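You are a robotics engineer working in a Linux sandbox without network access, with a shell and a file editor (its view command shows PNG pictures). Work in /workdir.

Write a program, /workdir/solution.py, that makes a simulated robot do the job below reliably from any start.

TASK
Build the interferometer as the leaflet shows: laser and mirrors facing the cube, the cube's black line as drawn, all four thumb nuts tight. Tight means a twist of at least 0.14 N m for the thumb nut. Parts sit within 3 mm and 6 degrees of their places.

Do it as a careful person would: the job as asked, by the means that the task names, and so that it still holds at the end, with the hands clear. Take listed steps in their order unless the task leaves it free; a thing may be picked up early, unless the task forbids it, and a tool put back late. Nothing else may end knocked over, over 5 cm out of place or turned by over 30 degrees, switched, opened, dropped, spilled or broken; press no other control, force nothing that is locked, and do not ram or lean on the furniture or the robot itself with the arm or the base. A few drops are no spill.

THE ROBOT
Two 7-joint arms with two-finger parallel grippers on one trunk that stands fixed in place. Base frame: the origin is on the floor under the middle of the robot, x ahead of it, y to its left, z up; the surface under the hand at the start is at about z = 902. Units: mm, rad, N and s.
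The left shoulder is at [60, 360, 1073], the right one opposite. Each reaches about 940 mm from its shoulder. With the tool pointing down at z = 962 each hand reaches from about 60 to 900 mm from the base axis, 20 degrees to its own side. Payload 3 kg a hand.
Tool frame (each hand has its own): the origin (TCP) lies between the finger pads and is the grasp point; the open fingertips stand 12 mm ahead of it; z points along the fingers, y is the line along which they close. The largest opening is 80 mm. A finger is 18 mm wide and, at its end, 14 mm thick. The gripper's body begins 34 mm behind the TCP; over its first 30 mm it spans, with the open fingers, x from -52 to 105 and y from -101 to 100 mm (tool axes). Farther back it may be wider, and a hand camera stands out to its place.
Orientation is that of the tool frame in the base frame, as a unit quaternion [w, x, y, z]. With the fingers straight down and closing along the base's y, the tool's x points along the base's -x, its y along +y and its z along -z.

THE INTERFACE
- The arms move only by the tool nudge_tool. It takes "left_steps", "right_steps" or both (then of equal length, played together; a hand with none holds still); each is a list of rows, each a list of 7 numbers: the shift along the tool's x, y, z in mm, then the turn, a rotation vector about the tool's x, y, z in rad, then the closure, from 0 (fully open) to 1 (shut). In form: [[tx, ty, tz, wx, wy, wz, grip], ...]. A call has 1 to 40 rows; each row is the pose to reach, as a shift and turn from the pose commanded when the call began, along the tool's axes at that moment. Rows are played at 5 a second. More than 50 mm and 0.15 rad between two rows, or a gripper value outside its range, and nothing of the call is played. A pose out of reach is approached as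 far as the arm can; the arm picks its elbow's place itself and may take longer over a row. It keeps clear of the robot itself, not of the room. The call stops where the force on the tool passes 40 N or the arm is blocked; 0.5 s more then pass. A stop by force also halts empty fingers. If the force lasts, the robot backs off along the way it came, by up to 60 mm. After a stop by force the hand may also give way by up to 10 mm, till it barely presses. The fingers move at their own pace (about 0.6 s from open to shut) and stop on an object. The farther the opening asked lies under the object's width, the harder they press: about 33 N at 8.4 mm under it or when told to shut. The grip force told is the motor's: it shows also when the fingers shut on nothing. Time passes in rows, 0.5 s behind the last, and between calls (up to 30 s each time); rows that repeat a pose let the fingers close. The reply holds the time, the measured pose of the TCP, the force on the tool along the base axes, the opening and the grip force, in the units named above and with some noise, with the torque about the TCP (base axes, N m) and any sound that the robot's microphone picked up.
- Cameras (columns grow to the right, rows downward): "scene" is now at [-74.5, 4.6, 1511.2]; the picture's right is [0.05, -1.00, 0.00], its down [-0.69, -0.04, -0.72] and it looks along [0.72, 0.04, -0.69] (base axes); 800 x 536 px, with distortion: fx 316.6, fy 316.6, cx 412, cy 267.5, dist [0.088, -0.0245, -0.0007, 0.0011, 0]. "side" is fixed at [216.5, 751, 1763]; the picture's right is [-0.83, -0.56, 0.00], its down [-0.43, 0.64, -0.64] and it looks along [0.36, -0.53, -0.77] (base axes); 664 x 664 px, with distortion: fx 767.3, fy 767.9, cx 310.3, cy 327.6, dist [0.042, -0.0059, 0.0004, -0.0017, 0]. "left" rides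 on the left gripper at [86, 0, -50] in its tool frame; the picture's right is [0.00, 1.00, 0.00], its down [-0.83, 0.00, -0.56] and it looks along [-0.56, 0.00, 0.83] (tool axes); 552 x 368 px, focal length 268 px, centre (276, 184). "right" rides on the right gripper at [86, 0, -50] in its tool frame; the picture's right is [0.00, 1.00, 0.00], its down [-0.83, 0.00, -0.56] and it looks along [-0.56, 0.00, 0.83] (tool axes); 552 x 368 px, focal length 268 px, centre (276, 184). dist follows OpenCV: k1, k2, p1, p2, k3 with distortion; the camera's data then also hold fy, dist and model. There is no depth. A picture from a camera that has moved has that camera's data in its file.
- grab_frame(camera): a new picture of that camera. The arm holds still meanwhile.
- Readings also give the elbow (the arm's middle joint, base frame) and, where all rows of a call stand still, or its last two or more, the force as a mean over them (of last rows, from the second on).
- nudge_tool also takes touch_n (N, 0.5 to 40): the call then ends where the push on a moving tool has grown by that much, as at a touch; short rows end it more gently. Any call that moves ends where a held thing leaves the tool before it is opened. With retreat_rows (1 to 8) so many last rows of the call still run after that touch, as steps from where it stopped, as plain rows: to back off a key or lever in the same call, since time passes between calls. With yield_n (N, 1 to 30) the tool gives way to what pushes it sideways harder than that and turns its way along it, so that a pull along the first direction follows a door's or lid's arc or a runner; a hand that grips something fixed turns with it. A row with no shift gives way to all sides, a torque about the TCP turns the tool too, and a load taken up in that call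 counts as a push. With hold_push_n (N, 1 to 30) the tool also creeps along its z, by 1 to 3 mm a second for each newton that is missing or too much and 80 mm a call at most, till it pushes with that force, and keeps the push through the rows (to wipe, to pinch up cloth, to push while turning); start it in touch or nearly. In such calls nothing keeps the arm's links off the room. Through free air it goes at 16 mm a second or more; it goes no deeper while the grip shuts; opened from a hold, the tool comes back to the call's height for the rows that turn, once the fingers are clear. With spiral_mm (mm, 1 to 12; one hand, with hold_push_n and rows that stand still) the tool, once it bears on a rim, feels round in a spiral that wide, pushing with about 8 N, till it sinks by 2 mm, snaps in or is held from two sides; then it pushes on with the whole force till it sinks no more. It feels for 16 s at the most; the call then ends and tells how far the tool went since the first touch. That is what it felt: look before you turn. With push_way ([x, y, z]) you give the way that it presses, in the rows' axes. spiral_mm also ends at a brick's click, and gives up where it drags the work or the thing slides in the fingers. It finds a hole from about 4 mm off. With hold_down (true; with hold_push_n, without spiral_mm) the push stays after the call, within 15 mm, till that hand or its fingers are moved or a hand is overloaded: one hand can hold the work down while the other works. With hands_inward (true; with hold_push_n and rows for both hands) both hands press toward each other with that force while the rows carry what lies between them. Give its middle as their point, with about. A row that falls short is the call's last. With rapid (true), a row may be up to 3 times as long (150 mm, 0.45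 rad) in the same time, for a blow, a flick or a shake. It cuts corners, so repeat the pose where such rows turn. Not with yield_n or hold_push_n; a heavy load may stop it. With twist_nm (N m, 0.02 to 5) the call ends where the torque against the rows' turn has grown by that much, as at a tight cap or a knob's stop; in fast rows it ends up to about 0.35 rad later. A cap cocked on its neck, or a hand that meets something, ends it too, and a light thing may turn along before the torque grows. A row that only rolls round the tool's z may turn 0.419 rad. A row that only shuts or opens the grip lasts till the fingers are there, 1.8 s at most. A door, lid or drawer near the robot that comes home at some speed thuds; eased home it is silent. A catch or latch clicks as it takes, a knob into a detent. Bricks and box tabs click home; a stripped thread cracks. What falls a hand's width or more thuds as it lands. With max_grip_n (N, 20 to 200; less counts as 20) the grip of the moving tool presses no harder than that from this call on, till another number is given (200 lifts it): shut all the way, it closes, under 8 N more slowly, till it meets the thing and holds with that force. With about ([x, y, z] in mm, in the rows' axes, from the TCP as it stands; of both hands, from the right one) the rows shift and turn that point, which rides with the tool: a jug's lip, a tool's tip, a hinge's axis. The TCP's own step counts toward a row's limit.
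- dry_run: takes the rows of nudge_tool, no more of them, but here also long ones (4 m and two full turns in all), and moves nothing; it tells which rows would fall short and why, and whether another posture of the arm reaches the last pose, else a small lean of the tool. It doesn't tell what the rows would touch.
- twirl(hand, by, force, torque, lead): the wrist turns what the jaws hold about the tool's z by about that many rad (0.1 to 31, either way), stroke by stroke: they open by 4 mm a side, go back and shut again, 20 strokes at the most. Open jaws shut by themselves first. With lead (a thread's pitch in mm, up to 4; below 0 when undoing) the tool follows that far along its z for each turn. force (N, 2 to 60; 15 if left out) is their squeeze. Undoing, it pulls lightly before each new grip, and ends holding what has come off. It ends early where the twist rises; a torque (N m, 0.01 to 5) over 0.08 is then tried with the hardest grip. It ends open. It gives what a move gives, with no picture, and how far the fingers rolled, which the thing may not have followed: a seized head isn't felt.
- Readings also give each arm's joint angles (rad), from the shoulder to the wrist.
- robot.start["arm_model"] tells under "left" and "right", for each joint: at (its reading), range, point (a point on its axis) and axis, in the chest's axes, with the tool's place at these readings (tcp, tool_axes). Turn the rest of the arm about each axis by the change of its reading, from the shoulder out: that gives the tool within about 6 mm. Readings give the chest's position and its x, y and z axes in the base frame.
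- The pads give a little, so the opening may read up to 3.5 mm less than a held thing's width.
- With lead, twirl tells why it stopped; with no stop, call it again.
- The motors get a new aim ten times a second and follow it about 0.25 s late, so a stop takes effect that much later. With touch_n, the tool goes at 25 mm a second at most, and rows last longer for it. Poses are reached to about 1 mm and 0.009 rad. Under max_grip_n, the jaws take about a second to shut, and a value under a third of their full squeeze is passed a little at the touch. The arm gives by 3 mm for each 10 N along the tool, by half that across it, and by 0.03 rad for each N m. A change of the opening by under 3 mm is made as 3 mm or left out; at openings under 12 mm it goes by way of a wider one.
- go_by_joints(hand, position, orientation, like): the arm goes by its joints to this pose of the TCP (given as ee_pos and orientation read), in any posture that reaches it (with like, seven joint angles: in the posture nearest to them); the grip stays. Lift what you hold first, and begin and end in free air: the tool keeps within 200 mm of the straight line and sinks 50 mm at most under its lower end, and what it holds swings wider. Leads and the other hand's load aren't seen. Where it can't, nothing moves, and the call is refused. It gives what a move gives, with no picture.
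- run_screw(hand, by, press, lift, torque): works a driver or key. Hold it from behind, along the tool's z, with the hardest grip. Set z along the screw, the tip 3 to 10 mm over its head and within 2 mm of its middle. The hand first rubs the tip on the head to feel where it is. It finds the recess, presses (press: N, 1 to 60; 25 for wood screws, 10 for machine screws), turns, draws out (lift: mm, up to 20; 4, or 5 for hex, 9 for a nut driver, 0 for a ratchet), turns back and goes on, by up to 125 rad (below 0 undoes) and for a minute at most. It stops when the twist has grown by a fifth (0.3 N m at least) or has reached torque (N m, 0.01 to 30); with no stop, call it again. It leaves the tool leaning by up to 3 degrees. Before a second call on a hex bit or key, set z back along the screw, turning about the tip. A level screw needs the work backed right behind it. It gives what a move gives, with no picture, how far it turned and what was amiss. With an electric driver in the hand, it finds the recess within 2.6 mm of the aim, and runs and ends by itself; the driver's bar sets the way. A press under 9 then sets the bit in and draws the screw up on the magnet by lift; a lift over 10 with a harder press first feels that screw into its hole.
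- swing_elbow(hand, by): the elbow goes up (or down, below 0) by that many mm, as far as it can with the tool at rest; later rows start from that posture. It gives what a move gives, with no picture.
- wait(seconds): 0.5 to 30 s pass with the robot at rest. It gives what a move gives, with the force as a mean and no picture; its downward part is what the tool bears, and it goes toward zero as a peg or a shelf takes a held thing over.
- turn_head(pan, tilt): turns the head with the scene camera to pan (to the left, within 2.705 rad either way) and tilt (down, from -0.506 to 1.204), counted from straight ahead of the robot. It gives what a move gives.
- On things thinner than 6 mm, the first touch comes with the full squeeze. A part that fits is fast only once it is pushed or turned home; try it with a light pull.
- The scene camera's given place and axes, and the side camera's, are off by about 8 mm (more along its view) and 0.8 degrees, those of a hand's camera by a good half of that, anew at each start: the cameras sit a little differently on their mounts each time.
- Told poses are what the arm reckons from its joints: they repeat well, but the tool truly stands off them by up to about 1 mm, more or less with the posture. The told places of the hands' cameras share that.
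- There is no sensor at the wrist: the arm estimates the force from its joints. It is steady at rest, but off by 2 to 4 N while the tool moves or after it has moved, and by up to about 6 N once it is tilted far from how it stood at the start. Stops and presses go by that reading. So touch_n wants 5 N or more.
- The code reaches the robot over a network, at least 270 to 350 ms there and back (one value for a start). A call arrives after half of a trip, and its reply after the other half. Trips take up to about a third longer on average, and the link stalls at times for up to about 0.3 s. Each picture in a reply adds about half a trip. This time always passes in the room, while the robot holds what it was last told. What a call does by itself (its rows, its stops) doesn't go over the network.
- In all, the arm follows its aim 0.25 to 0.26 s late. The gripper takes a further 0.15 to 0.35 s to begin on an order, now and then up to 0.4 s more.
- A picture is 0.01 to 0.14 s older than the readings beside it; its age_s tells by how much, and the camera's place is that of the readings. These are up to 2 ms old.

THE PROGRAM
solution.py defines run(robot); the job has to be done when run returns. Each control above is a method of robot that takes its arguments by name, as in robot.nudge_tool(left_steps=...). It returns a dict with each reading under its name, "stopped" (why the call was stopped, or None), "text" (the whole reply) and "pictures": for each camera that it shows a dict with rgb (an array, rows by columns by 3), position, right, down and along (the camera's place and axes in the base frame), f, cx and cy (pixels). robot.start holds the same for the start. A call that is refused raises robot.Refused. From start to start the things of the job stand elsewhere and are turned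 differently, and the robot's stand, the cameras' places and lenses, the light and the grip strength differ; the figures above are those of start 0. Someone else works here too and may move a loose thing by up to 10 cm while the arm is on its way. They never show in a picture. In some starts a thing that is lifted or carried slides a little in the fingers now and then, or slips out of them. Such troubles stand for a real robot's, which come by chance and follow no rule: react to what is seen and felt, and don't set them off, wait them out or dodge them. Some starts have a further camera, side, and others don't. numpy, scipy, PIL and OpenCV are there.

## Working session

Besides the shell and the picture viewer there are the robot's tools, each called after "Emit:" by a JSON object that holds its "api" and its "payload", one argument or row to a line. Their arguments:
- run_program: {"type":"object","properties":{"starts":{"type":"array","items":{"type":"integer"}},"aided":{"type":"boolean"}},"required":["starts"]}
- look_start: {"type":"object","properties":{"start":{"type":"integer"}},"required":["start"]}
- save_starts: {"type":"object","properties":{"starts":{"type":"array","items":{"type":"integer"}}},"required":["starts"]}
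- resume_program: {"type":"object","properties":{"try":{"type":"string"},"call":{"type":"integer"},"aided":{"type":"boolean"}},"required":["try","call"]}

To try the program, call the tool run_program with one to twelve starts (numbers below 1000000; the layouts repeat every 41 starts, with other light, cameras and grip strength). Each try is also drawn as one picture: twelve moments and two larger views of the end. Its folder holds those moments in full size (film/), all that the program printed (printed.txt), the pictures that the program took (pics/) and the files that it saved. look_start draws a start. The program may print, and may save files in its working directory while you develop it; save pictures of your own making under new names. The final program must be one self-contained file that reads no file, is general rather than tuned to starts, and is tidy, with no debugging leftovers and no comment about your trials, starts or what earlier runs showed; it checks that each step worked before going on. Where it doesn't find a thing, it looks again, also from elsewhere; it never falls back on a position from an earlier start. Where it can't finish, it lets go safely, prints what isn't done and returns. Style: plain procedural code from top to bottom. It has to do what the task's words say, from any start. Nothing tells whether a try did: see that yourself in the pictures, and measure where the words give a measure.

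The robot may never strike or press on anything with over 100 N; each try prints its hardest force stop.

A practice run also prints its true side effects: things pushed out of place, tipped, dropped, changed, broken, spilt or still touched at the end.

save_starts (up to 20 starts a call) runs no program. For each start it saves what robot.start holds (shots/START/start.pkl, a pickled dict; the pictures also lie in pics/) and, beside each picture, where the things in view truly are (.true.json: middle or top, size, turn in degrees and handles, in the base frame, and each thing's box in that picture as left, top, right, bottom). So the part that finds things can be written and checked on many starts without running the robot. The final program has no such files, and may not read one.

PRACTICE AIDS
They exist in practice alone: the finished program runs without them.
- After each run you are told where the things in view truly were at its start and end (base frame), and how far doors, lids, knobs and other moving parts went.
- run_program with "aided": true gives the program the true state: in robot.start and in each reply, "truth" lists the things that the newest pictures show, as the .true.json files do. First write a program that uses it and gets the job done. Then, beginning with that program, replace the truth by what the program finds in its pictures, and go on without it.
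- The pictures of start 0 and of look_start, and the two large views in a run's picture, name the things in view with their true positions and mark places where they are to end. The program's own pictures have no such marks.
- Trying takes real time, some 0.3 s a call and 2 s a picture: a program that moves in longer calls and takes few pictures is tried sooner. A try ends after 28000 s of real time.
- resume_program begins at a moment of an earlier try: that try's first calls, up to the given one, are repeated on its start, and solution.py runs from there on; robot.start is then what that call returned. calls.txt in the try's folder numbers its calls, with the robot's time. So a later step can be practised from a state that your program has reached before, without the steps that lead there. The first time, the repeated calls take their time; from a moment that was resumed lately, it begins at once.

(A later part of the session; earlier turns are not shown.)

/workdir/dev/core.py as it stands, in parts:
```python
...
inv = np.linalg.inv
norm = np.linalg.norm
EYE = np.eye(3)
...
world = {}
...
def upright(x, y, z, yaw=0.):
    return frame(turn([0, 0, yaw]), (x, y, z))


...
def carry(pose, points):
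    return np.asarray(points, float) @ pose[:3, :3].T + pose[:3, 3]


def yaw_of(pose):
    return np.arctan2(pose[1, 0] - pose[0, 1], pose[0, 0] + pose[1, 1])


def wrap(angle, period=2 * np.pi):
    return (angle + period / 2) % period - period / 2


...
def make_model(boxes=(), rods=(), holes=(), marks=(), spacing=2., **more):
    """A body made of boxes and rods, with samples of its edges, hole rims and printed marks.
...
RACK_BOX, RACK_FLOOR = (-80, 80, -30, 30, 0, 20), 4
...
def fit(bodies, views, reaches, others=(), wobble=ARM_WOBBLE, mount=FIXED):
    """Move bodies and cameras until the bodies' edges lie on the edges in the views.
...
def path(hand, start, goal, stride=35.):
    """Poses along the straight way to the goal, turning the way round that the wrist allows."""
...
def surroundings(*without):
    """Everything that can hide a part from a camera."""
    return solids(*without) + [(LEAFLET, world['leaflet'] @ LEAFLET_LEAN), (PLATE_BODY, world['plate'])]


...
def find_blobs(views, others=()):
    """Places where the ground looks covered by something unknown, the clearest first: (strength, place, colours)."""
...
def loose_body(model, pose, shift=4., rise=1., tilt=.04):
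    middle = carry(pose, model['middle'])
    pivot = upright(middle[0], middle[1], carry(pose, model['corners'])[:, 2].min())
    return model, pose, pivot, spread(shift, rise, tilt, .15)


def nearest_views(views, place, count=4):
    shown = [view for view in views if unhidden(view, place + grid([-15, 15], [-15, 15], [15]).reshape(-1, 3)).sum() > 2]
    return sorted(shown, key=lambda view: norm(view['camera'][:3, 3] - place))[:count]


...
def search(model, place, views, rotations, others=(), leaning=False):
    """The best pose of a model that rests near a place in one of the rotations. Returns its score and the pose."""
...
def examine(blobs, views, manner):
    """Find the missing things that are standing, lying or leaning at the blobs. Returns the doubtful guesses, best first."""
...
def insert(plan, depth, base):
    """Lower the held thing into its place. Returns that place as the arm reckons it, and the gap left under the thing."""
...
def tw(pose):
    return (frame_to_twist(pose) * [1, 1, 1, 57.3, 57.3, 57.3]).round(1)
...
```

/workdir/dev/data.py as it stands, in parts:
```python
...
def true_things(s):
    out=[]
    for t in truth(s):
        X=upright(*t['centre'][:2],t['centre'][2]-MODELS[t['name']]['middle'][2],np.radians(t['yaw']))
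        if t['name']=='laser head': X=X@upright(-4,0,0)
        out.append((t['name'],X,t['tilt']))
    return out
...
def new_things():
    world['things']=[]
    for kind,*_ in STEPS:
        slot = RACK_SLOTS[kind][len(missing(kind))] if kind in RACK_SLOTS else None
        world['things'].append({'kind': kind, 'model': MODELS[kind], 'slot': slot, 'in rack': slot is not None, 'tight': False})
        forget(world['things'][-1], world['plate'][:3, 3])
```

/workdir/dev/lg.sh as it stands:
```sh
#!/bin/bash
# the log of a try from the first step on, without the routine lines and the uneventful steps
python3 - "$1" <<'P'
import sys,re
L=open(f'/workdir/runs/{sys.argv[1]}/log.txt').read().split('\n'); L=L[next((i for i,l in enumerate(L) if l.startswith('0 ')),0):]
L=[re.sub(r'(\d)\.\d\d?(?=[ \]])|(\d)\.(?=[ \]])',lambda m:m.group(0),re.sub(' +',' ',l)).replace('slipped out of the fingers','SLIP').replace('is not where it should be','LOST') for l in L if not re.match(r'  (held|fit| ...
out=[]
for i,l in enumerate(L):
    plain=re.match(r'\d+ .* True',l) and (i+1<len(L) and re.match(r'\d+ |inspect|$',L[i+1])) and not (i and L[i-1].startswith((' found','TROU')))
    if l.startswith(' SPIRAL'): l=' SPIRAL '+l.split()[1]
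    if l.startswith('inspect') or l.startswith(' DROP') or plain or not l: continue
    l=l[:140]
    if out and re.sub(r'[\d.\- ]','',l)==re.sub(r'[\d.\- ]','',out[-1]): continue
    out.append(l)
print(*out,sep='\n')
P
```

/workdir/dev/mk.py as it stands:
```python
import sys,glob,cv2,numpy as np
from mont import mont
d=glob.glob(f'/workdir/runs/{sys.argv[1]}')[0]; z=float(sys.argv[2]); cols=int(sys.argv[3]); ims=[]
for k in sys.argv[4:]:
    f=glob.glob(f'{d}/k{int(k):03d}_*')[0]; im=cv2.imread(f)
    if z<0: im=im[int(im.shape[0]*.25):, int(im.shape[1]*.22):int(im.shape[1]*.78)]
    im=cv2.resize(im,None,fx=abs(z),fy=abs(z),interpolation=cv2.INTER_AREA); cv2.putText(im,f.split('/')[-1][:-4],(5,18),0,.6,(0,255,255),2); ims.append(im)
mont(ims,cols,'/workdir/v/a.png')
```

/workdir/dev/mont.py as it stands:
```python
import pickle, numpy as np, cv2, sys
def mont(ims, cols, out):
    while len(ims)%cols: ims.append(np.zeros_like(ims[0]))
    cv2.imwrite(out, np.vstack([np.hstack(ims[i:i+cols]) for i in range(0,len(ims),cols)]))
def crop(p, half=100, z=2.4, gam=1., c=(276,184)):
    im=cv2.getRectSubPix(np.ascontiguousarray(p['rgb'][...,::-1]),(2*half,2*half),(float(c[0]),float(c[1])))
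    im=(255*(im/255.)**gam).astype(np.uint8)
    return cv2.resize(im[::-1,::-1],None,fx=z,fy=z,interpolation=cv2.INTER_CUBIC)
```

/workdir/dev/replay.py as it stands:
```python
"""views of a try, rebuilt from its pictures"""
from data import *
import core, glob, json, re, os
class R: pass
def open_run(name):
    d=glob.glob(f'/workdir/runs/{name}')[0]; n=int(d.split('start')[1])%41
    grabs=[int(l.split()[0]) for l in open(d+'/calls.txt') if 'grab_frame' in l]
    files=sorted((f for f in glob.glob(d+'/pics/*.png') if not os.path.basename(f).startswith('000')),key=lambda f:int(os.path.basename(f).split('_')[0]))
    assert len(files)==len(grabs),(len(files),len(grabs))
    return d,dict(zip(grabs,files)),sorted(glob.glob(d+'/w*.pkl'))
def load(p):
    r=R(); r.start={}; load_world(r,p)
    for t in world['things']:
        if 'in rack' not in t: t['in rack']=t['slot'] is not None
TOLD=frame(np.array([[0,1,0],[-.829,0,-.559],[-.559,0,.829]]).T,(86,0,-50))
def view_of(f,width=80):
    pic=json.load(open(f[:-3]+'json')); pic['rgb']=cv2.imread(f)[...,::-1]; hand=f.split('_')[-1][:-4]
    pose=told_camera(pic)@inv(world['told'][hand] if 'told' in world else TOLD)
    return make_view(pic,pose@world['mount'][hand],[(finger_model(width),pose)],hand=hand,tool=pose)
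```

Emit:
{"api": "run_program", "payload": {
  "starts": [4,8,14,23,28,6]
}}

```text
start 4: the program ran to its end; ended at 2036 s after 734 calls; force stops 0; side effects: none; picture: runs/023_start4/film.png
truly, at the start (base frame, mm): cell mount middle [589.0, -363.0, 924.0], turned -75.0 degrees; cell mount middle [592.0, -540.0, 924.0], turned 155.0 degrees; mirror cell middle [721.0, -368.0, 933.0], turned -95.0 degrees; mirror cell middle [717.0, -423.0, 933.0], turned -95.0 degrees; lens cell middle [726.0, -313.0, 933.0], turned -95.0 degrees; lens holder middle [661.0, 189.0, 924.0], turned 80.0 degrees; prism table middle [617.0, 311.0, 918.0], turned -136.0 degrees; splitter cube middle [929.0, 261.0, 913.0], turned 112.0 degrees; viewing screen middle [722.0, 428.0, 934.0], turned 45.0 degrees; laser riser middle [392.0, 33.0, 915.0], turned 169.0 degrees; laser head middle [582.0, 214.0, 916.0], turned -62.0 degrees; clamp bridge middle [758.0, 184.0, 920.0], turned 3.0 degrees; thumb nut middle [493.0, -172.0, 910.0], turned 6.0 degrees; thumb nut middle [451.0, -223.0, 910.0], turned 87.0 degrees; thumb nut middle [713.0, -506.0, 912.0], turned 43.0 degrees; thumb nut middle [382.0, -445.0, 910.0], turned -179.0 degrees
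truly, at the end (base frame, mm): cell mount middle [738.0, -87.0, 934.0], turned 0.0 degrees; cell mount middle [635.0, -190.0, 934.0], turned -90.0 degrees; mirror cell middle [636.0, -162.0, 959.0], turned -90.0 degrees; mirror cell middle [710.0, -87.0, 959.0], turned 0.0 degrees; lens cell middle [636.0, -22.0, 959.0], turned -90.0 degrees; lens holder middle [635.0, -22.0, 934.0], turned 90.0 degrees; prism table middle [635.0, -87.0, 928.0], turned 90.0 degrees; splitter cube middle [636.0, -88.0, 952.0], turned 90.0 degrees; viewing screen middle [562.0, -87.0, 946.0], turned -90.0 degrees; laser riser middle [635.0, 59.0, 927.0], turned 90.0 degrees; laser head middle [635.0, 56.0, 952.0], turned -90.0 degrees; clamp bridge middle [636.0, 60.0, 956.0], turned -90.0 degrees; thumb nut middle [658.0, 60.0, 985.0], turned -30.0 degrees; thumb nut middle [635.0, -214.0, 932.0], turned 52.0 degrees; thumb nut middle [762.0, -87.0, 932.0], turned -2.0 degrees; thumb nut middle [611.0, 60.0, 985.0], turned 157.0 degrees
Trouble: the thumb nut is not where it should be.
The interferometer is built.

start 8: the program ran to its end; ended at 2018 s after 746 calls; force stops 0; side effects: none; picture: runs/023_start8/film.png
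truly, at the start (base frame, mm): cell mount middle [631.0, -265.0, 924.0], turned -173.0 degrees; cell mount middle [472.0, -327.0, 924.0], turned 162.0 degrees; mirror cell middle [745.0, -321.0, 933.0], turned -93.0 degrees; mirror cell middle [742.0, -376.0, 933.0], turned -93.0 degrees; lens cell middle [747.0, -266.0, 933.0], turned -93.0 degrees; lens holder middle [714.0, 246.0, 924.0], turned 23.0 degrees; prism table middle [550.0, 418.0, 918.0], turned 23.0 degrees; splitter cube middle [506.0, 79.0, 913.0], turned 56.0 degrees; viewing screen middle [398.0, 143.0, 934.0], turned 80.0 degrees; laser riser middle [927.0, 318.0, 915.0], turned 11.0 degrees; laser head middle [720.0, 418.0, 916.0], turned 60.0 degrees; clamp bridge middle [589.0, 241.0, 920.0], turned -135.0 degrees; thumb nut middle [426.0, -152.0, 910.0], turned 28.0 degrees; thumb nut middle [397.0, -518.0, 910.0], turned -160.0 degrees; thumb nut middle [846.0, -489.0, 910.0], turned 78.0 degrees; thumb nut middle [533.0, -233.0, 912.0], turned 146.0 degrees
truly, at the end (base frame, mm): cell mount middle [738.0, -37.0, 934.0], turned -1.0 degrees; cell mount middle [635.0, -140.0, 934.0], turned -90.0 degrees; mirror cell middle [635.0, -112.0, 959.0], turned -90.0 degrees; mirror cell middle [710.0, -37.0, 959.0], turned 0.0 degrees; lens cell middle [635.0, 27.0, 959.0], turned -90.0 degrees; lens holder middle [635.0, 27.0, 934.0], turned -90.0 degrees; prism table middle [635.0, -38.0, 928.0], turned 90.0 degrees; splitter cube middle [635.0, -38.0, 952.0], turned -90.0 degrees; viewing screen middle [562.0, -38.0, 946.0], turned 90.0 degrees; laser riser middle [635.0, 109.0, 927.0], turned 90.0 degrees; laser head middle [635.0, 105.0, 952.0], turned -90.0 degrees; clamp bridge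 middle [636.0, 110.0, 956.0], turned -90.0 degrees; thumb nut middle [635.0, -164.0, 932.0], turned -30.0 degrees; thumb nut middle [659.0, 110.0, 985.0], turned 164.0 degrees; thumb nut middle [612.0, 110.0, 985.0], turned 79.0 degrees; thumb nut middle [762.0, -37.0, 932.0], turned 79.0 degrees
Trouble: the prism table is not where it should be.
Trouble: the thumb nut is not where it should be.
The interferometer is built.

start 14: the program ran to its end; ended at 2185 s after 826 calls; force stops 0; side effects: none; picture: runs/023_start14/film.png
truly, at the start (base frame, mm): cell mount middle [636.0, -353.0, 924.0], turned 174.0 degrees; cell mount middle [494.0, -412.0, 922.0], turned 138.0 degrees; mirror cell middle [808.0, -366.0, 933.0], turned -89.0 degrees; mirror cell middle [809.0, -421.0, 933.0], turned -89.0 degrees; lens cell middle [806.0, -311.0, 933.0], turned -89.0 degrees; lens holder middle [512.0, -181.0, 922.0], turned -52.0 degrees; prism table middle [435.0, 136.0, 916.0], turned -42.0 degrees; splitter cube middle [557.0, 396.0, 914.0], turned 165.0 degrees; viewing screen middle [612.0, 190.0, 936.0], turned 51.0 degrees; laser riser middle [715.0, 276.0, 917.0], turned -66.0 degrees; laser head middle [745.0, 429.0, 914.0], turned -89.0 degrees; clamp bridge middle [814.0, 250.0, 920.0], turned 71.0 degrees; thumb nut middle [706.0, -300.0, 912.0], turned 112.0 degrees; thumb nut middle [722.0, -488.0, 912.0], turned 98.0 degrees; thumb nut middle [919.0, -307.0, 910.0], turned -163.0 degrees; thumb nut middle [690.0, -439.0, 912.0], turned -18.0 degrees
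truly, at the end (base frame, mm): cell mount middle [789.0, -87.0, 934.0], turned 0.0 degrees; cell mount middle [684.0, -190.0, 934.0], turned -90.0 degrees; mirror cell middle [685.0, -162.0, 959.0], turned -91.0 degrees; mirror cell middle [761.0, -87.0, 959.0], turned 0.0 degrees; lens cell middle [685.0, -23.0, 959.0], turned -91.0 degrees; lens holder middle [685.0, -22.0, 934.0], turned -91.0 degrees; prism table middle [685.0, -87.0, 928.0], turned -90.0 degrees; splitter cube middle [686.0, -87.0, 952.0], turned -90.0 degrees; viewing screen middle [612.0, -87.0, 946.0], turned 90.0 degrees; laser riser middle [685.0, 60.0, 927.0], turned -90.0 degrees; laser head middle [685.0, 56.0, 952.0], turned -90.0 degrees; clamp bridge middle [686.0, 60.0, 956.0], turned 90.0 degrees; thumb nut middle [708.0, 60.0, 985.0], turned 84.0 degrees; thumb nut middle [812.0, -87.0, 932.0], turned 41.0 degrees; thumb nut middle [661.0, 60.0, 985.0], turned 100.0 degrees; thumb nut middle [685.0, -214.0, 932.0], turned -32.0 degrees
Trouble: the thumb nut slipped out of the fingers.
Trouble: the thumb nut slipped out of the fingers.
Trouble: the mirror cell does not sit right.
Trouble: the splitter cube slipped out of the fingers.
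Trouble: no thumb nut can be taken.
The interferometer is built.

start 23: the program ran to its end; ended at 2292 s after 650 calls; force stops 0; side effects: none; picture: runs/023_start23/film.png
truly, at the start (base frame, mm): cell mount middle [567.0, -331.0, 924.0], turned 71.0 degrees; cell mount middle [395.0, -219.0, 922.0], turned 56.0 degrees; mirror cell middle [664.0, -289.0, 933.0], turned -88.0 degrees; mirror cell middle [667.0, -344.0, 933.0], turned -88.0 degrees; lens cell middle [662.0, -234.0, 933.0], turned -88.0 degrees; lens holder middle [698.0, 331.0, 924.0], turned -120.0 degrees; prism table middle [552.0, 496.0, 918.0], turned 118.0 degrees; splitter cube middle [701.0, 452.0, 915.0], turned -93.0 degrees; viewing screen middle [633.0, 252.0, 936.0], turned 159.0 degrees; laser riser middle [480.0, 368.0, 917.0], turned -48.0 degrees; laser head middle [953.0, 409.0, 914.0], turned 59.0 degrees; clamp bridge middle [781.0, 359.0, 920.0], turned -104.0 degrees; thumb nut middle [430.0, 45.0, 910.0], turned -137.0 degrees; thumb nut middle [683.0, -456.0, 910.0], turned -108.0 degrees; thumb nut middle [498.0, -105.0, 910.0], turned -111.0 degrees; thumb nut middle [745.0, -338.0, 912.0], turned -57.0 degrees
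truly, at the end (base frame, mm): cell mount middle [738.0, 13.0, 934.0], turned 0.0 degrees; cell mount middle [635.0, -91.0, 934.0], turned -90.0 degrees; mirror cell middle [664.0, -289.0, 933.0], turned -88.0 degrees; mirror cell middle [667.0, -344.0, 933.0], turned -88.0 degrees; lens cell middle [662.0, -234.0, 933.0], turned -88.0 degrees; lens holder middle [698.0, 331.0, 924.0], turned -120.0 degrees; prism table middle [552.0, 496.0, 918.0], turned 118.0 degrees; splitter cube middle [701.0, 452.0, 915.0], turned -93.0 degrees; viewing screen middle [633.0, 252.0, 936.0], turned 159.0 degrees; laser riser middle [480.0, 368.0, 917.0], turned -48.0 degrees; laser head middle [953.0, 409.0, 914.0], turned 59.0 degrees; clamp bridge middle [781.0, 359.0, 920.0], turned -104.0 degrees; thumb nut middle [762.0, 13.0, 932.0], turned -90.0 degrees; thumb nut middle [635.0, -114.0, 932.0], turned -105.0 degrees; thumb nut middle [498.0, -105.0, 910.0], turned -111.0 degrees; thumb nut middle [745.0, -338.0, 912.0], turned -57.0 degrees
Trouble: the cell mount is not where it should be.
Trouble: the mirror cell is not where it should be.
Trouble: the mirror cell is not where it should be.
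Trouble: no mirror cell can be taken.
Trouble: no mirror cell can be taken.
Trouble: no mirror cell can be taken.
Not done: step 5, the mirror cell, is not in its place; step 6, the mirror cell, is not in its place; step 7, the prism table, is not in its place; step 8, the splitter cube, is not in its place; step 9, the laser riser, is not in its place; step 10, the laser head, is not in its place; step 11, the clamp bridge, is not in its place; step 12, the thumb nut, is not in its place; step 13, the thumb nut, is not in its place; step 14, the lens holder, is not in its place; step 15, the lens cell, is not in its place; step 16, the viewing screen, is not in its place.

start 28: the program ran to its end; ended at 2130 s after 800 calls; force stops 0; side effects: none; picture: runs/023_start28/film.png
truly, at the start (base frame, mm): cell mount middle [483.0, -427.0, 922.0], turned -100.0 degrees; cell mount middle [966.0, -277.0, 922.0], turned 54.0 degrees; mirror cell middle [810.0, -287.0, 933.0], turned -90.0 degrees; mirror cell middle [810.0, -342.0, 933.0], turned -90.0 degrees; lens cell middle [810.0, -232.0, 933.0], turned -90.0 degrees; lens holder middle [525.0, -18.0, 922.0], turned -119.0 degrees; prism table middle [442.0, 410.0, 916.0], turned -174.0 degrees; splitter cube middle [440.0, 53.0, 913.0], turned 129.0 degrees; viewing screen middle [610.0, 545.0, 934.0], turned 163.0 degrees; laser riser middle [524.0, 318.0, 917.0], turned -45.0 degrees; laser head middle [729.0, 338.0, 916.0], turned 145.0 degrees; clamp bridge middle [744.0, 425.0, 920.0], turned 136.0 degrees; thumb nut middle [507.0, -289.0, 910.0], turned 153.0 degrees; thumb nut middle [500.0, 43.0, 910.0], turned -96.0 degrees; thumb nut middle [649.0, -236.0, 912.0],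 turned 111.0 degrees; thumb nut middle [717.0, -207.0, 912.0], turned -6.0 degrees
truly, at the end (base frame, mm): cell mount middle [789.0, 13.0, 934.0], turned 1.0 degrees; cell mount middle [685.0, -90.0, 934.0], turned -91.0 degrees; mirror cell middle [686.0, -62.0, 959.0], turned -91.0 degrees; mirror cell middle [761.0, 13.0, 959.0], turned 1.0 degrees; lens cell middle [686.0, 78.0, 959.0], turned -91.0 degrees; lens holder middle [685.0, 78.0, 934.0], turned -91.0 degrees; prism table middle [685.0, 13.0, 928.0], turned 90.0 degrees; splitter cube middle [686.0, 13.0, 952.0], turned 91.0 degrees; viewing screen middle [612.0, 12.0, 946.0], turned 90.0 degrees; laser riser middle [684.0, 160.0, 927.0], turned -91.0 degrees; laser head middle [685.0, 156.0, 952.0], turned -90.0 degrees; clamp bridge middle [685.0, 160.0, 956.0], turned 90.0 degrees; thumb nut middle [685.0, -114.0, 932.0], turned 136.0 degrees; thumb nut middle [812.0, 13.0, 932.0], turned 132.0 degrees; thumb nut middle [709.0, 160.0, 985.0], turned 107.0 degrees; thumb nut middle [662.0, 160.0, 985.0], turned -114.0 degrees
Trouble: the thumb nut is not where it should be.
The interferometer is built.

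start 6: the program ran to its end; ended at 2104 s after 780 calls; force stops 1, the hardest at 40 N; side effects: none; picture: runs/023_start6/film.png
truly, at the start (base frame, mm): cell mount middle [596.0, -287.0, 924.0], turned 150.0 degrees; cell mount middle [348.0, -242.0, 922.0], turned -10.0 degrees; mirror cell middle [710.0, -307.0, 933.0], turned -90.0 degrees; mirror cell middle [710.0, -362.0, 933.0], turned -90.0 degrees; lens cell middle [710.0, -252.0, 933.0], turned -90.0 degrees; lens holder middle [464.0, 480.0, 922.0], turned 24.0 degrees; prism table middle [549.0, 340.0, 918.0], turned -146.0 degrees; splitter cube middle [575.0, 271.0, 915.0], turned 176.0 degrees; viewing screen middle [371.0, 221.0, 934.0], turned -129.0 degrees; laser riser middle [662.0, 253.0, 917.0], turned -118.0 degrees; laser head middle [360.0, 343.0, 914.0], turned 112.0 degrees; clamp bridge middle [837.0, 325.0, 918.0], turned -103.0 degrees; thumb nut middle [308.0, -142.0, 910.0], turned 76.0 degrees; thumb nut middle [833.0, -427.0, 910.0], turned 0.0 degrees; thumb nut middle [420.0, -376.0, 910.0], turned -139.0 degrees; thumb nut middle [515.0, -324.0, 912.0], turned 91.0 degrees
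truly, at the end (base frame, mm): cell mount middle [688.0, -37.0, 934.0], turned 0.0 degrees; cell mount middle [585.0, -141.0, 934.0], turned -90.0 degrees; mirror cell middle [584.0, -112.0, 959.0], turned -90.0 degrees; mirror cell middle [660.0, -37.0, 959.0], turned 0.0 degrees; lens cell middle [585.0, 28.0, 959.0], turned -91.0 degrees; lens holder middle [585.0, 28.0, 934.0], turned -91.0 degrees; prism table middle [585.0, -37.0, 928.0], turned -90.0 degrees; splitter cube middle [584.0, -37.0, 952.0], turned 91.0 degrees; viewing screen middle [512.0, -37.0, 946.0], turned -90.0 degrees; laser riser middle [586.0, 109.0, 927.0], turned -90.0 degrees; laser head middle [586.0, 105.0, 952.0], turned -90.0 degrees; clamp bridge middle [585.0, 110.0, 956.0], turned -89.0 degrees; thumb nut middle [585.0, -164.0, 932.0], turned 104.0 degrees; thumb nut middle [608.0, 110.0, 985.0], turned 25.0 degrees; thumb nut middle [561.0, 110.0, 985.0], turned -150.0 degrees; thumb nut middle [712.0, -37.0, 932.0], turned 48.0 degrees
Trouble: the right hand did not arrive (stopped in row 7 (right hand): the force on the tool passed its limit at 40 N (the readings are from after the stop); the commanded pose is now the measured one).
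Trouble: the cell mount is not where it should be.
Trouble: the thumb nut slipped out of the fingers.
Trouble: the lens cell does not sit right.
The interferometer is built.
```

```bash
cd /workdir; for s in 23 14 6 8 28 4; do echo "== $s"; dev/lg.sh 023_start$s | head -32; done
```

```text
== 23
1 cell mount right True 1.16 18.0 [-28.7 14.67 46. ] tilts [0. 0.] 
TROUBLE (1,): the cell mount LOST 78 [-128.5 414.6 320.7] [-267. -248.6 32.4]
 found cell mount 0.81 [-306.8 -218.8 -13.7 0.1 -0.1 44.9]
1 cell mount right True 1.5 48.0 [-27.97 0. 22.65] tilts [15. 15.] 
4 mirror cell right True 0.4 9.0 [ 0. 0. 43.] tilts [0. 0.] 
TROUBLE (4,): the mirror cell LOST 304 [-129.1 414.3 319.9] [ 31.9 -365.1 94.9]
 at seat 0.32 True [ 34.4 -364.2 -6.9 0.8 -0.3 -88.6]
4 mirror cell right True 0.4 9.0 [ 0. 0. 43.] tilts [0. 0.] 
TROUBLE (4,): the mirror cell LOST 350 [-129.8 413.2 320.2] [ 31.1 -309.3 96.5]
 at seat 0.27 True [ 32.9 -309. -7.8 1. -0.5 -88.3]
TROUBLE (4,): no mirror cell can be taken 479 [-129.2 413.4 320.1] [ 136.7 -424.2 208.8]
 at seat 0.27 True [ 32.5 -309.2 -6.4 0.4 -0.5 -88.5]
TROUBLE (4,): no mirror cell can be taken 564 [-129.4 413.1 318.5] [ 138.1 -424.1 209.6]
 at seat 0.28 True [ 32.9 -309.1 -7. 0.9 -0.5 -88.6]
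TROUBLE (4,): no mirror cell can be taken 649 [-129.9 413.6 319.8] [ 137. -424.1 208.8]
== 14
1 cell mount right True 0.71 48.0 [-28.75 0. 22.75] tilts [0. 0.] 
 SLID 22 0.68 [10.2 0. 24.6 -0.1 33.2 0.9]
2 thumb nut right True 1.02 22.0 [ 3.39 0. 21.97] tilts [8. 8.] 
TROUBLE (2,): the thumb nut SLIP 109 [-182.6 509. 323.1] [123.1 -1.3 93.1]
 at seat 0.22 False [128.3 0.2 10. 0. 0.1 0. ]
 found thumb nut 0.72 [122.3 -15.9 9.5 -3.1 -2.2 18.4]
2 thumb nut right True 1.34 22.0 [-2.29 0. 21.97] tilts [9. 8.] 
 SLID 32 0.72 [-1.6 -0. -0.6 0.1 1. -0. ]
3 thumb nut right True 0.58 22.0 [-3. 0. 18.] tilts [2. 0.] 
TROUBLE (3,): the thumb nut SLIP 228 [-182.6 508.9 323.2] [ 1.3 -229.7 59.2]
 found thumb nut 0.77 [ 3.5 -257.3 -10.4 0.3 -0.4 -3.6]
3 thumb nut right True 0.57 22.0 [-3. 0. 18.] tilts [1. 0.] 
5 mirror cell right True 0.43 9.0 [ 0. 0. 43.] tilts [1. 0.] 
 SLID 56 0.9 [-4.1 -0.1 3.3 -0.4 2.2 -0.1]
TROUBLE (5,): the mirror cell does not sit right 378 [-182.6 508.8 323.2] [ -1.5 -74.7 123.7]
6 prism table left True 2.04 33.0 [ 0. -26.83 18.38] tilts [37. 38.] 
7 splitter cube left True 0.69 25.4 [-0.6 0. 21.05] tilts [3. 0.] 
TROUBLE (7,): the splitter cube SLIP 414 [-131.4 482.9 34.7] [-178.9 -339.4 323.7]
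 found splitter cube 0.93 [-133.9 483.5 -11.4 -0.6 -3.6 -16.4]
7 splitter cube left True 0.7 25.4 [ 0. 0.6 21.05] tilts [4. 0.] 
11 thumb nut right True 0.89 22.0 [ 0.39 0. 21.97] tilts [9. 8.] 
 SPIRAL 15.76
stopped in row 2 (right hand): it sank and bears again, or is held from two sides; the commanded pose is now the measured one [ 0.25 -0.27 1
TROUBLE (12,): no thumb nut can be taken 616 [ 22.4 147.8 143.7] [-177.6 -340.3 324.3]
 found thumb nut 0.8 [ 236.3 -218. -12. 1.3 -2.5 2.8]
12 lens cell right False -0.3 9.0 [ 0. 0. 43.] tilts [1. 0.] 
12 thumb nut right False 2.44 22.0 [-7.29 0. 21.12] tilts [48. 45.] 
14 lens cell right True 0.41 9.0 [ 0. 0. 43.] tilts [0. 0.] 
 SLID 120 0.69 [ 4.5 0.1 -3.6 0.4 -2.9 0.1]
== 6
1 cell mount right True 1.37 48.0 [-22.62 0. 22.65] tilts [15. 15.] 
TROUBLE (1,): the right hand did not arrive (stopped in row 7 (right hand): the force on the tool passed its limit at 40 N (the readings are
TROUBLE (1,): the cell mount LOST 92 [-80.4 463.1 321.8] [-171.3 -209. 96.1]
 found cell mount 0.83 [-178.1 -216.3 -13.1 0.4 -0.3 -132.5]
1 cell mount right True 0.94 48.0 [-29.14 0. 22.72] tilts [7. 8.] 
3 thumb nut left True 0.58 22.0 [-3. 0. 18.] tilts [2. 0.] 
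TROUBLE (3,): the thumb nut SLIP 222 [-275.4 -102.9 30.8] [ -79.8 -390.1 321.5]
 found thumb nut 0.94 [-277.6 -105.4 -13. -0. -1.1 0.3]
3 thumb nut left True 0.58 22.0 [-3. 0. 18.] tilts [1. 0.] 
4 mirror cell right True 0.4 9.0 [ 0. 0. 43.] tilts [1. 0.] 
 SPIRAL 24.95
stops so far: 1, the hardest at 40 N
stopped in row 2 (right hand): it sank and bears again, or is held from two sides; the commanded pose is now the measured one [ 2.24 -0.27 2
5 mirror cell right True 0.43 9.0 [ 0. 0. 43.] tilts [1. 0.] 
 SLID 55 0.87 [-3. 0. 1.1 -0.2 0.6 -0. ]
7 splitter cube left True 0.45 25.4 [-0. 0. 21.05] tilts [0. 0.] 
 SPIRAL 2.81
stops so far: 1, the hardest at 40 N
stopped in row 2 (left hand): it sank and bears again, or is held from two sides; the commanded pose is now the measured one [-0.69 -1.3 -0.
 SLID 67 0.86 [-0.1 -0.1 2.7 0.1 -0.4 0.1]
11 thumb nut right True 0.59 22.0 [-3. 0. 18.] tilts [3. 0.] 
 SLID 88 0.81 [-2.4 0.1 0.6 -0.1 4.8 -0. ]
14 lens cell right True 0.44 9.0 [ 0. 0. 43.] tilts [1. 0.] 
 SLID 108 0.99 [-2.1 -0.1 1.5 -0. -1.9 -0.1]
TROUBLE (14,): the lens cell does not sit right 729 [-80.5 463.7 324.1] [ -0.2 64.7 123.1]
15 viewing screen left True 0.43 4.0 [-8. 0. 39.75] tilts [0. 0.] 
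== 8
0 cell mount right True 0.74 48.0 [-28.75 0. 22.75] tilts [0. 0.] 
 SPIRAL 22.64
stopped in row 2 (right hand): it sank and bears again, or is held from two sides; the commanded pose is now the measured one [-1.04 0.03 22
6 prism table left True 2.12 33.0 [ 0. -26.83 18.86] tilts [38. 37.] 
TROUBLE (6,): the prism table LOST 317 [-73.8 430.6 84.6] [-129.7 -390.6 319. ]
 found prism table 0.9 [-89. 391.6 -10.8 -0.5 -0.4 23.9]
6 prism table left True 2.17 33.0 [ 0. -26.83 18.86] tilts [38. 37.] 
8 laser riser left False 1.6 61.84 [-24. -0.33 23.92] tilts [31. 31.] 0.12
12 thumb nut right True 0.88 22.0 [-3. 0. 22.] tilts [3. 0.] 
 SPIRAL 15.26
stopped in row 2 (right hand): it sank and bears again, or is held from two sides; the commanded pose is now the measured one [-1.41 -0.29 1
TROUBLE (12,): the thumb nut LOST 596 [-129. 464.2 320.6] [-24.7 143.7 149.2]
 at seat 0.85 False [-23. 147. 67.2 -0.1 -0.2 -0. ]
== 28
0 cell mount right True 1.09 48.0 [-29.14 0. 22.72] tilts [7. 8.] 
 SPIRAL 25.19
stopped in row 2 (right hand): it sank and bears again, or is held from two sides; the commanded pose is now the measured one [-3.27 -0.11 2
1 mirror cell right False -0.42 9.0 [ 0. 0. 43.] tilts [1. 0.] 
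1 cell mount right False 3.31 48.0 [-38.1 0. 44.5] tilts [60. 60.] 
5 mirror cell right True 0.41 9.0 [ 0. 0. 43.] tilts [1. 0.] 
 SPIRAL 23.27
stopped in row 2 (right hand): it sank and bears again, or is held from two sides; the commanded pose is now the measured one [-2. -0.9 24.7
8 laser riser left True 0.81 59.0 [-34. 0. 16.] tilts [1. 0.] 
 SPIRAL 37.84
11 thumb nut left True 1.29 22.0 [ 3.78 0. 21.9 ] tilts [17. 15.] 
TROUBLE (11,): the thumb nut LOST 535 [ -38.5 -246.2 11.7] [-179.8 -440.6 321.9]
 found thumb nut 0.91 [ -97.1 -206.4 -10.3 -1.6 -0.3 -0.4]
11 thumb nut left True 0.58 22.0 [-3. 0. 18.] tilts [2. 0.] 
== 4
0 cell mount right True 0.74 48.0 [-28.75 0. 22.75] tilts [0. 0.] 
 SPIRAL 22.96
stopped in row 2 (right hand): it sank and bears again, or is held from two sides; the commanded pose is now the measured one [-0.83 0.65 23
4 mirror cell right True 0.4 9.0 [ 0. 0. 43.] tilts [1. 0.] 
 SPIRAL 23.78
stopped in row 2 (right hand): it sank and bears again, or is held from two sides; the commanded pose is now the measured one [ 2.14 -0.56 2
7 splitter cube left False 0.5 28.0 [-0.33 -1.48 20.64] tilts [32. 30.] 0.12
11 thumb nut right True 0.59 22.0 [-3. 0. 18.] tilts [2. 0.] 
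TROUBLE (11,): the thumb nut LOST 456 [-126.2 516.3 321.9] [-144.5 -86.4 5.5]
 found thumb nut 0.94 [-182.2 -4.4 -12.2 -0.1 -1.3 5.7]
11 thumb nut right True 0.58 22.0 [-3. 0. 18.] tilts [1. 0.] 
 SPIRAL 15.22
stopped in row 2 (right hand): it sank and bears again, or is held from two sides; the commanded pose is now the measured one [-1.38 0.41 9.
```

```bash
cd /workdir; grep -n -A12 "^4 mirror cell" runs/023_start23/log.txt | head -30 | cut -c1-170; head -30 runs/023_start23/log.txt | cut -c1-150; echo; grep -n -B6 -A8 "did not arrive" runs/023_start6/log.txt | cut -c1-300
```

```text
71:4 mirror cell right True 0.4 9.0 [ 0.  0. 43.] tilts [0. 0.]  
72-  fit 41 0.53 86.0 [ 0.8 -1.8  0.   0.3 -0.2  1.6]
73-TROUBLE (4,): the mirror cell is not where it should be 304 [-129.1  414.3  319.9] [  31.9 -365.1   94.9]
74-  review None 0.74 353.0
75-  review brass 0.83 351.0
76-  review red 0.55 236.0
77-  review blue 0.39 253.0
78-  at seat 0.32 True [  34.4 -364.2   -6.9    0.8   -0.3  -88.6]
79-  review None 0.69 428.0
80-  review brass 0.85 490.0
81-  review red 0.47 357.0
82-  review blue 0.39 514.0
83-  at seat 0.56 True [  34.8 -362.4   -9.2    1.1   -0.1  -86.2]
84:4 mirror cell right True 0.4 9.0 [ 0.  0. 43.] tilts [0. 0.]  
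85-  fit 42 0.46 86.0 [ 0.6 -0.6  0.   0.2 -0.   1.6]
86-TROUBLE (4,): the mirror cell is not where it should be 350 [-129.8  413.2  320.2] [  31.1 -309.3   96.5]
87-  review None 0.75 365.0
88-  review brass 0.86 349.0
89-  review blue 0.49 296.0
90-  at seat 0.27 True [  32.9 -309.    -7.8    1.    -0.5  -88.3]
91-  review None 0.62 515.0
92-  review brass 0.68 496.0
93-  review blue 0.33 424.0
94-  at seat 0.32 True [  31.6 -309.9   -6.3    0.4    0.2  -84.2]
95-  review None 0.73 373.0
96-  review brass 0.84 349.0
scene 0.8
plate left 0.94 [634.5  12.  913.    0.1  -0.1  -0.2]
plate right 0.9 [633.3  12.9 913.   -0.    0.1  -0.1]
  found lens holder 0.91 [ 64.8 316.9 -11.3  -0.2   0.1  59.7]
  found cell mount 0.76 [ -66.5 -344.1  -11.9   -0.5    1.    70.8]
  found viewing screen 0.9 [ -0.5 239.3 -11.1  -0.   -0.3 158.8]
  found laser riser 0.9 [-153.7  355.1  -11.3   -1.6   -1.4  131.7]
  found prism table 0.94 [-81.  482.7 -11.5  -2.6   2.6 117.9]
  found clamp bridge 0.94 [148.  345.   -9.4  -0.5  -0.4  76.3]
  found cell mount 0.77 [-239.1 -231.5  -12.4   -0.1    0.1   56.1]
  ways 0.0 [-14.  -0.   0.  39.] [39] green
  found laser head 0.9 [317.  391.6 -11.8  -1.3  -1.8  59.3]
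rack 0.55 0.2
  found thumb nut 0.89 [ 112.  -349.8  -11.3   -1.2   -1.     6.3]
  found thumb nut 0.86 [-136.9 -117.8  -12.9   -1.7    0.4   -0.2]
  found thumb nut 0.91 [-203.9   31.5  -12.9   -0.2   -0.3    0.8]
  found thumb nut 0.87 [  49.3 -468.   -12.6   -1.4   -1.7    0.1]
  ways 0.0 [ 0.  0. 83. 83.] [83] white
  found splitter cube 0.87 [ 67.8 438.8 -10.    0.3   0.1 -93.3]
0 cell mount right True 0.76 48.0 [-28.75   0.    36.4 ] tilts [1. 0.]  
  fit 14 0.82 317.0 [ 1.3  0.7 -0.4 -0.4 -0.6  0.3]
  fit 15 0.79 578.0 [ 0.2  0.   0.4  0.1 -0.  -0.1]
  held 47.8 0.78 236.0 [-0.4  0.7  0.  -0.1 -0.   0.2]
  held 47.8 0.75 234.0 [-0.2 -0.   0.1  0.   0.4  0.1]
  held 47.8 0.75 234.0 [-0.   0.  -0.  -0.   0.1  0.1]
  target 17 0.97 366.0 [ 0.65  1.1  -0.5 ] [ 0.  0.  0. -0.  0. -0.]
  gap -0.61 [3.7, -2.5, -0.8]
  fit 18 0.72 297.0 [ 1.  -0.1 -0.7  0.2 -0.7 -0.1]
1 cell mount right True 1.16 18.0 [-28.7   14.67  46.  ] tilts [0. 0.]  
  fit 19 0.76 339.0 [-1.1 -0.8 -0.9 -0.2 -0.2 -0. ]

27-  gap -0.61 [2.4, 3.9, 0.7]
28-  fit 18 0.72 299.0 [ 1.1 -0.6 -0.7  0.1 -0.6 -0. ]
29-1 cell mount right True 1.37 48.0 [-22.62   0.    22.65] tilts [15. 15.]  
30-  fit 19 0.75 364.0 [-0.5 -0.7 -0.2 -0.5 -0.2  0.4]
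31-  fit 20 0.74 600.0 [-0.3 -0.   0.1 -0.  -0.1 -0. ]
32-  held 47.8 0.71 210.0 [-0.   0.4 -0.1 -0.1 -0.1 -0. ]
33:TROUBLE (1,): the right hand did not arrive (stopped in row 7 (right hand): the force on the tool passed its limit at 40 N (the readings are from after the stop); the commanded pose is now the measured one) 85 [-80.6 463.2 321.9] [-206.6 -177.5   36. ]
34-   lower stopped in row 10 (right hand): the force on the tool changed by as much as was asked; the commanded pose now lies on the row's line, as far along as the tool got 28.75 [-1.3, 1.6, 0.9]
35-  fit 22 0.37 363.0 [-0.4 -1.4 -0.1  0.8 -1.3 -2.5]
36-TROUBLE (1,): the cell mount is not where it should be 92 [-80.4 463.1 321.8] [-171.3 -209.    96.1]
37-  review brass 0.9 366.0
38-  review brass 0.85 115.0
39-  review brass 0.89 234.0
40-  found cell mount 0.83 [-178.1 -216.3  -13.1    0.4   -0.3 -132.5]
41-1 cell mount right True 0.94 48.0 [-29.14   0.    22.72] tilts [7. 8.]  
```

```bash
cd /workdir/dev; python3 mk.py 023_start23 1 2 41 42; sed -n '80,92p' ../runs/023_start6/calls.txt | cut -c1-420; sed -n '/^  found/p' ../runs/023_start6/log.txt | head -14
```

```text
80 214.2 s nudge_tool
81 214.5 s grab_frame
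82 216.7 s nudge_tool
83 217.2 s grab_frame
84 218.9 s nudge_tool
85 221.4 s nudge_tool
86 222.5 s nudge_tool
87 227.9 s nudge_tool
88 230.8 s nudge_tool
89 232.3 s nudge_tool
90 234.1 s nudge_tool
91 235.6 s nudge_tool
92 236.0 s grab_frame
  found cell mount 0.88 [  11.1 -249.9  -11.    -0.3   -0.2  150.6]
  found prism table 0.95 [-35.6 377.3 -10.   -0.2  -1.   33.9]
  found clamp bridge 0.99 [252.4 362.5 -11.6  -0.2  -0.3  77.4]
  found laser head 0.99 [-223.7  376.6  -11.7   -0.4   -0.6  111.8]
  found cell mount 0.88 [-237.2 -204.5  -12.9    0.4    0.1  -10. ]
  found thumb nut 0.89 [ -70.2 -286.7  -10.7   -0.9   -0.2    5.6]
  found thumb nut 0.88 [ 248.4 -389.3  -12.3   -1.1   -2.6    3.5]
  found viewing screen 0.94 [-213.9  258.1  -11.8   -0.3   -0.1   51.2]
  found thumb nut 0.96 [-277.  -105.9  -12.4   -2.     0.    -4.6]
  found thumb nut 0.94 [-165.  -339.2  -11.9   -1.1   -2.1   -1.1]
  found lens holder 0.82 [-121.2  517.6  -11.7   -0.1   -0.6   23.9]
  found laser riser 0.9 [ 76.8 290.4 -10.4  -0.4  -0.7  62. ]
  found splitter cube 0.82 [-10.2 308.3  -9.2  -0.1   0.1 176.1]
  found cell mount 0.83 [-178.1 -216.3  -13.1    0.4   -0.3 -132.5]
```

View /workdir/v/a.png

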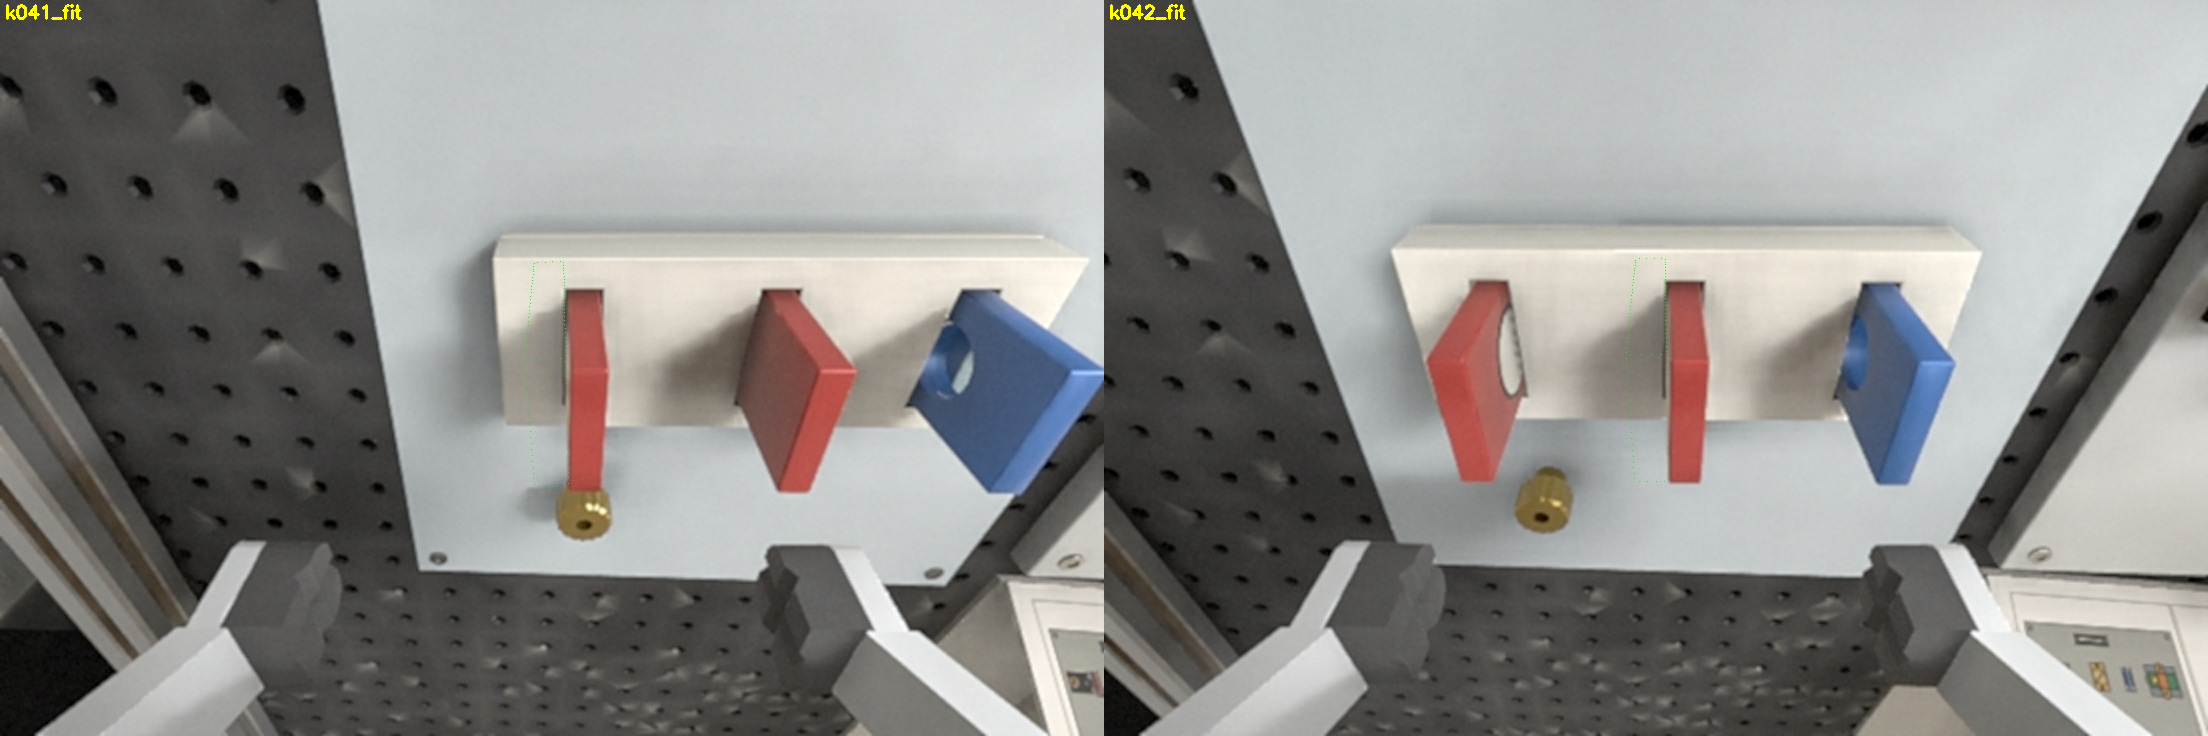

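```bash
cd /workdir; grep -h "^rack" runs/02*/log.txt | tr '\n' ';'; cat > dev/t24.py <<'E'
"""replay the survey of tries"""
from replay import *
import time
def survey_views(name):
    d,files,ws=open_run(name); load(ws[0]); first=int(ws[0].split('/w')[-1][:4])
    V=[view_of(f) for c,f in sorted(files.items()) if c<=first and 'scene' not in f]
    world['rack']=None; new_things(); return V,int(name.split('start')[1])%41
if __name__=='__main__':
  for name in sys.argv[1:]:
    V,s=survey_views(name); T=true_things(s); t0=time.time()
    examine(find_blobs(V,surroundings()),V,'standing'); out=[]
    for t in world['things']:
        if t['pose'] is None: out.append('MISSING '+t['kind']); continue
        X=t['pose']; m=t['model']
        e=min((norm((X-Y)[:3,3]),abs(np.degrees(wrap(yaw_of(X)-yaw_of(Y),2*np.pi/m['turns'])))) for k,Y,_ in T if k==t['kind'])
        if e[0]>3.5 or (e[1]>3 and m['turns']<9) or X[2,2]<.99: out.append('%s e%.1f %.1f up%.2f'%(t['kind'],*e,X[2,2]))
    print(name,len(V),round(time.time()-t0),out,flush=True)
E
cat > /tmp/t25.py <<'E'
import sys; sys.path.insert(0,'/workdir/dev')
from t24 import *
V,s=survey_views('023_start23'); T=true_things(s)
R=[X for k,X,_ in T if k=='lens cell'][0]@upright(55,0,-4); print(tw(inv(world['plate'])@R))
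filled = make_model([RACK_BOX] + [(x - 4.5, x + 4.5, -20, 20, 20, 58) for x in (-55,0,55)], spacing=3.)
for st,p,sh in find_blobs(V,surroundings()):
    if sh['red']+sh['blue']>.1:
        near=nearest_views(V,p); sc,X=search(filled,p,near,[EYE],surroundings())
        print(round(st,2),carry(inv(R),p).round(),round(sc,2),tw(inv(R)@X),fit([loose_body(filled,R)],near,(4,3,2))['support'])
E
cd /tmp/w; python3 /tmp/t25.py
```

```text
rack 0.86 0.56;rack 0.83 0.61;rack 0.84 0.68;rack 0.73 0.62;rack 0.82 0.5;rack 0.84 0.64;rack 0.73 0.59;rack 0.8 0.62;rack 0.79 0.64;rack 0.82 0.67;rack 0.66 0.73;rack 0.55 0.2;rack 0.83 0.75;rack 0.84 0.62;rack 0.82 0.7;rack 0.82 0.69;[  31.  -301.8  -11.     0.1   -0.   -87.9]
2.01 [83. 18.  1.] 0.56 [ 7.2  2.   1.   0.6 -0.   0.1] [0.78]
1.96 [14. 29.  1.] 0.79 [  -1.4    2.     0.5   -0.     1.4 -179.9] [0.79]
1.76 [-40.  28.   1.] 0.79 [-1.4  2.   0.5  0.9  0.   0.1] [0.79]
```

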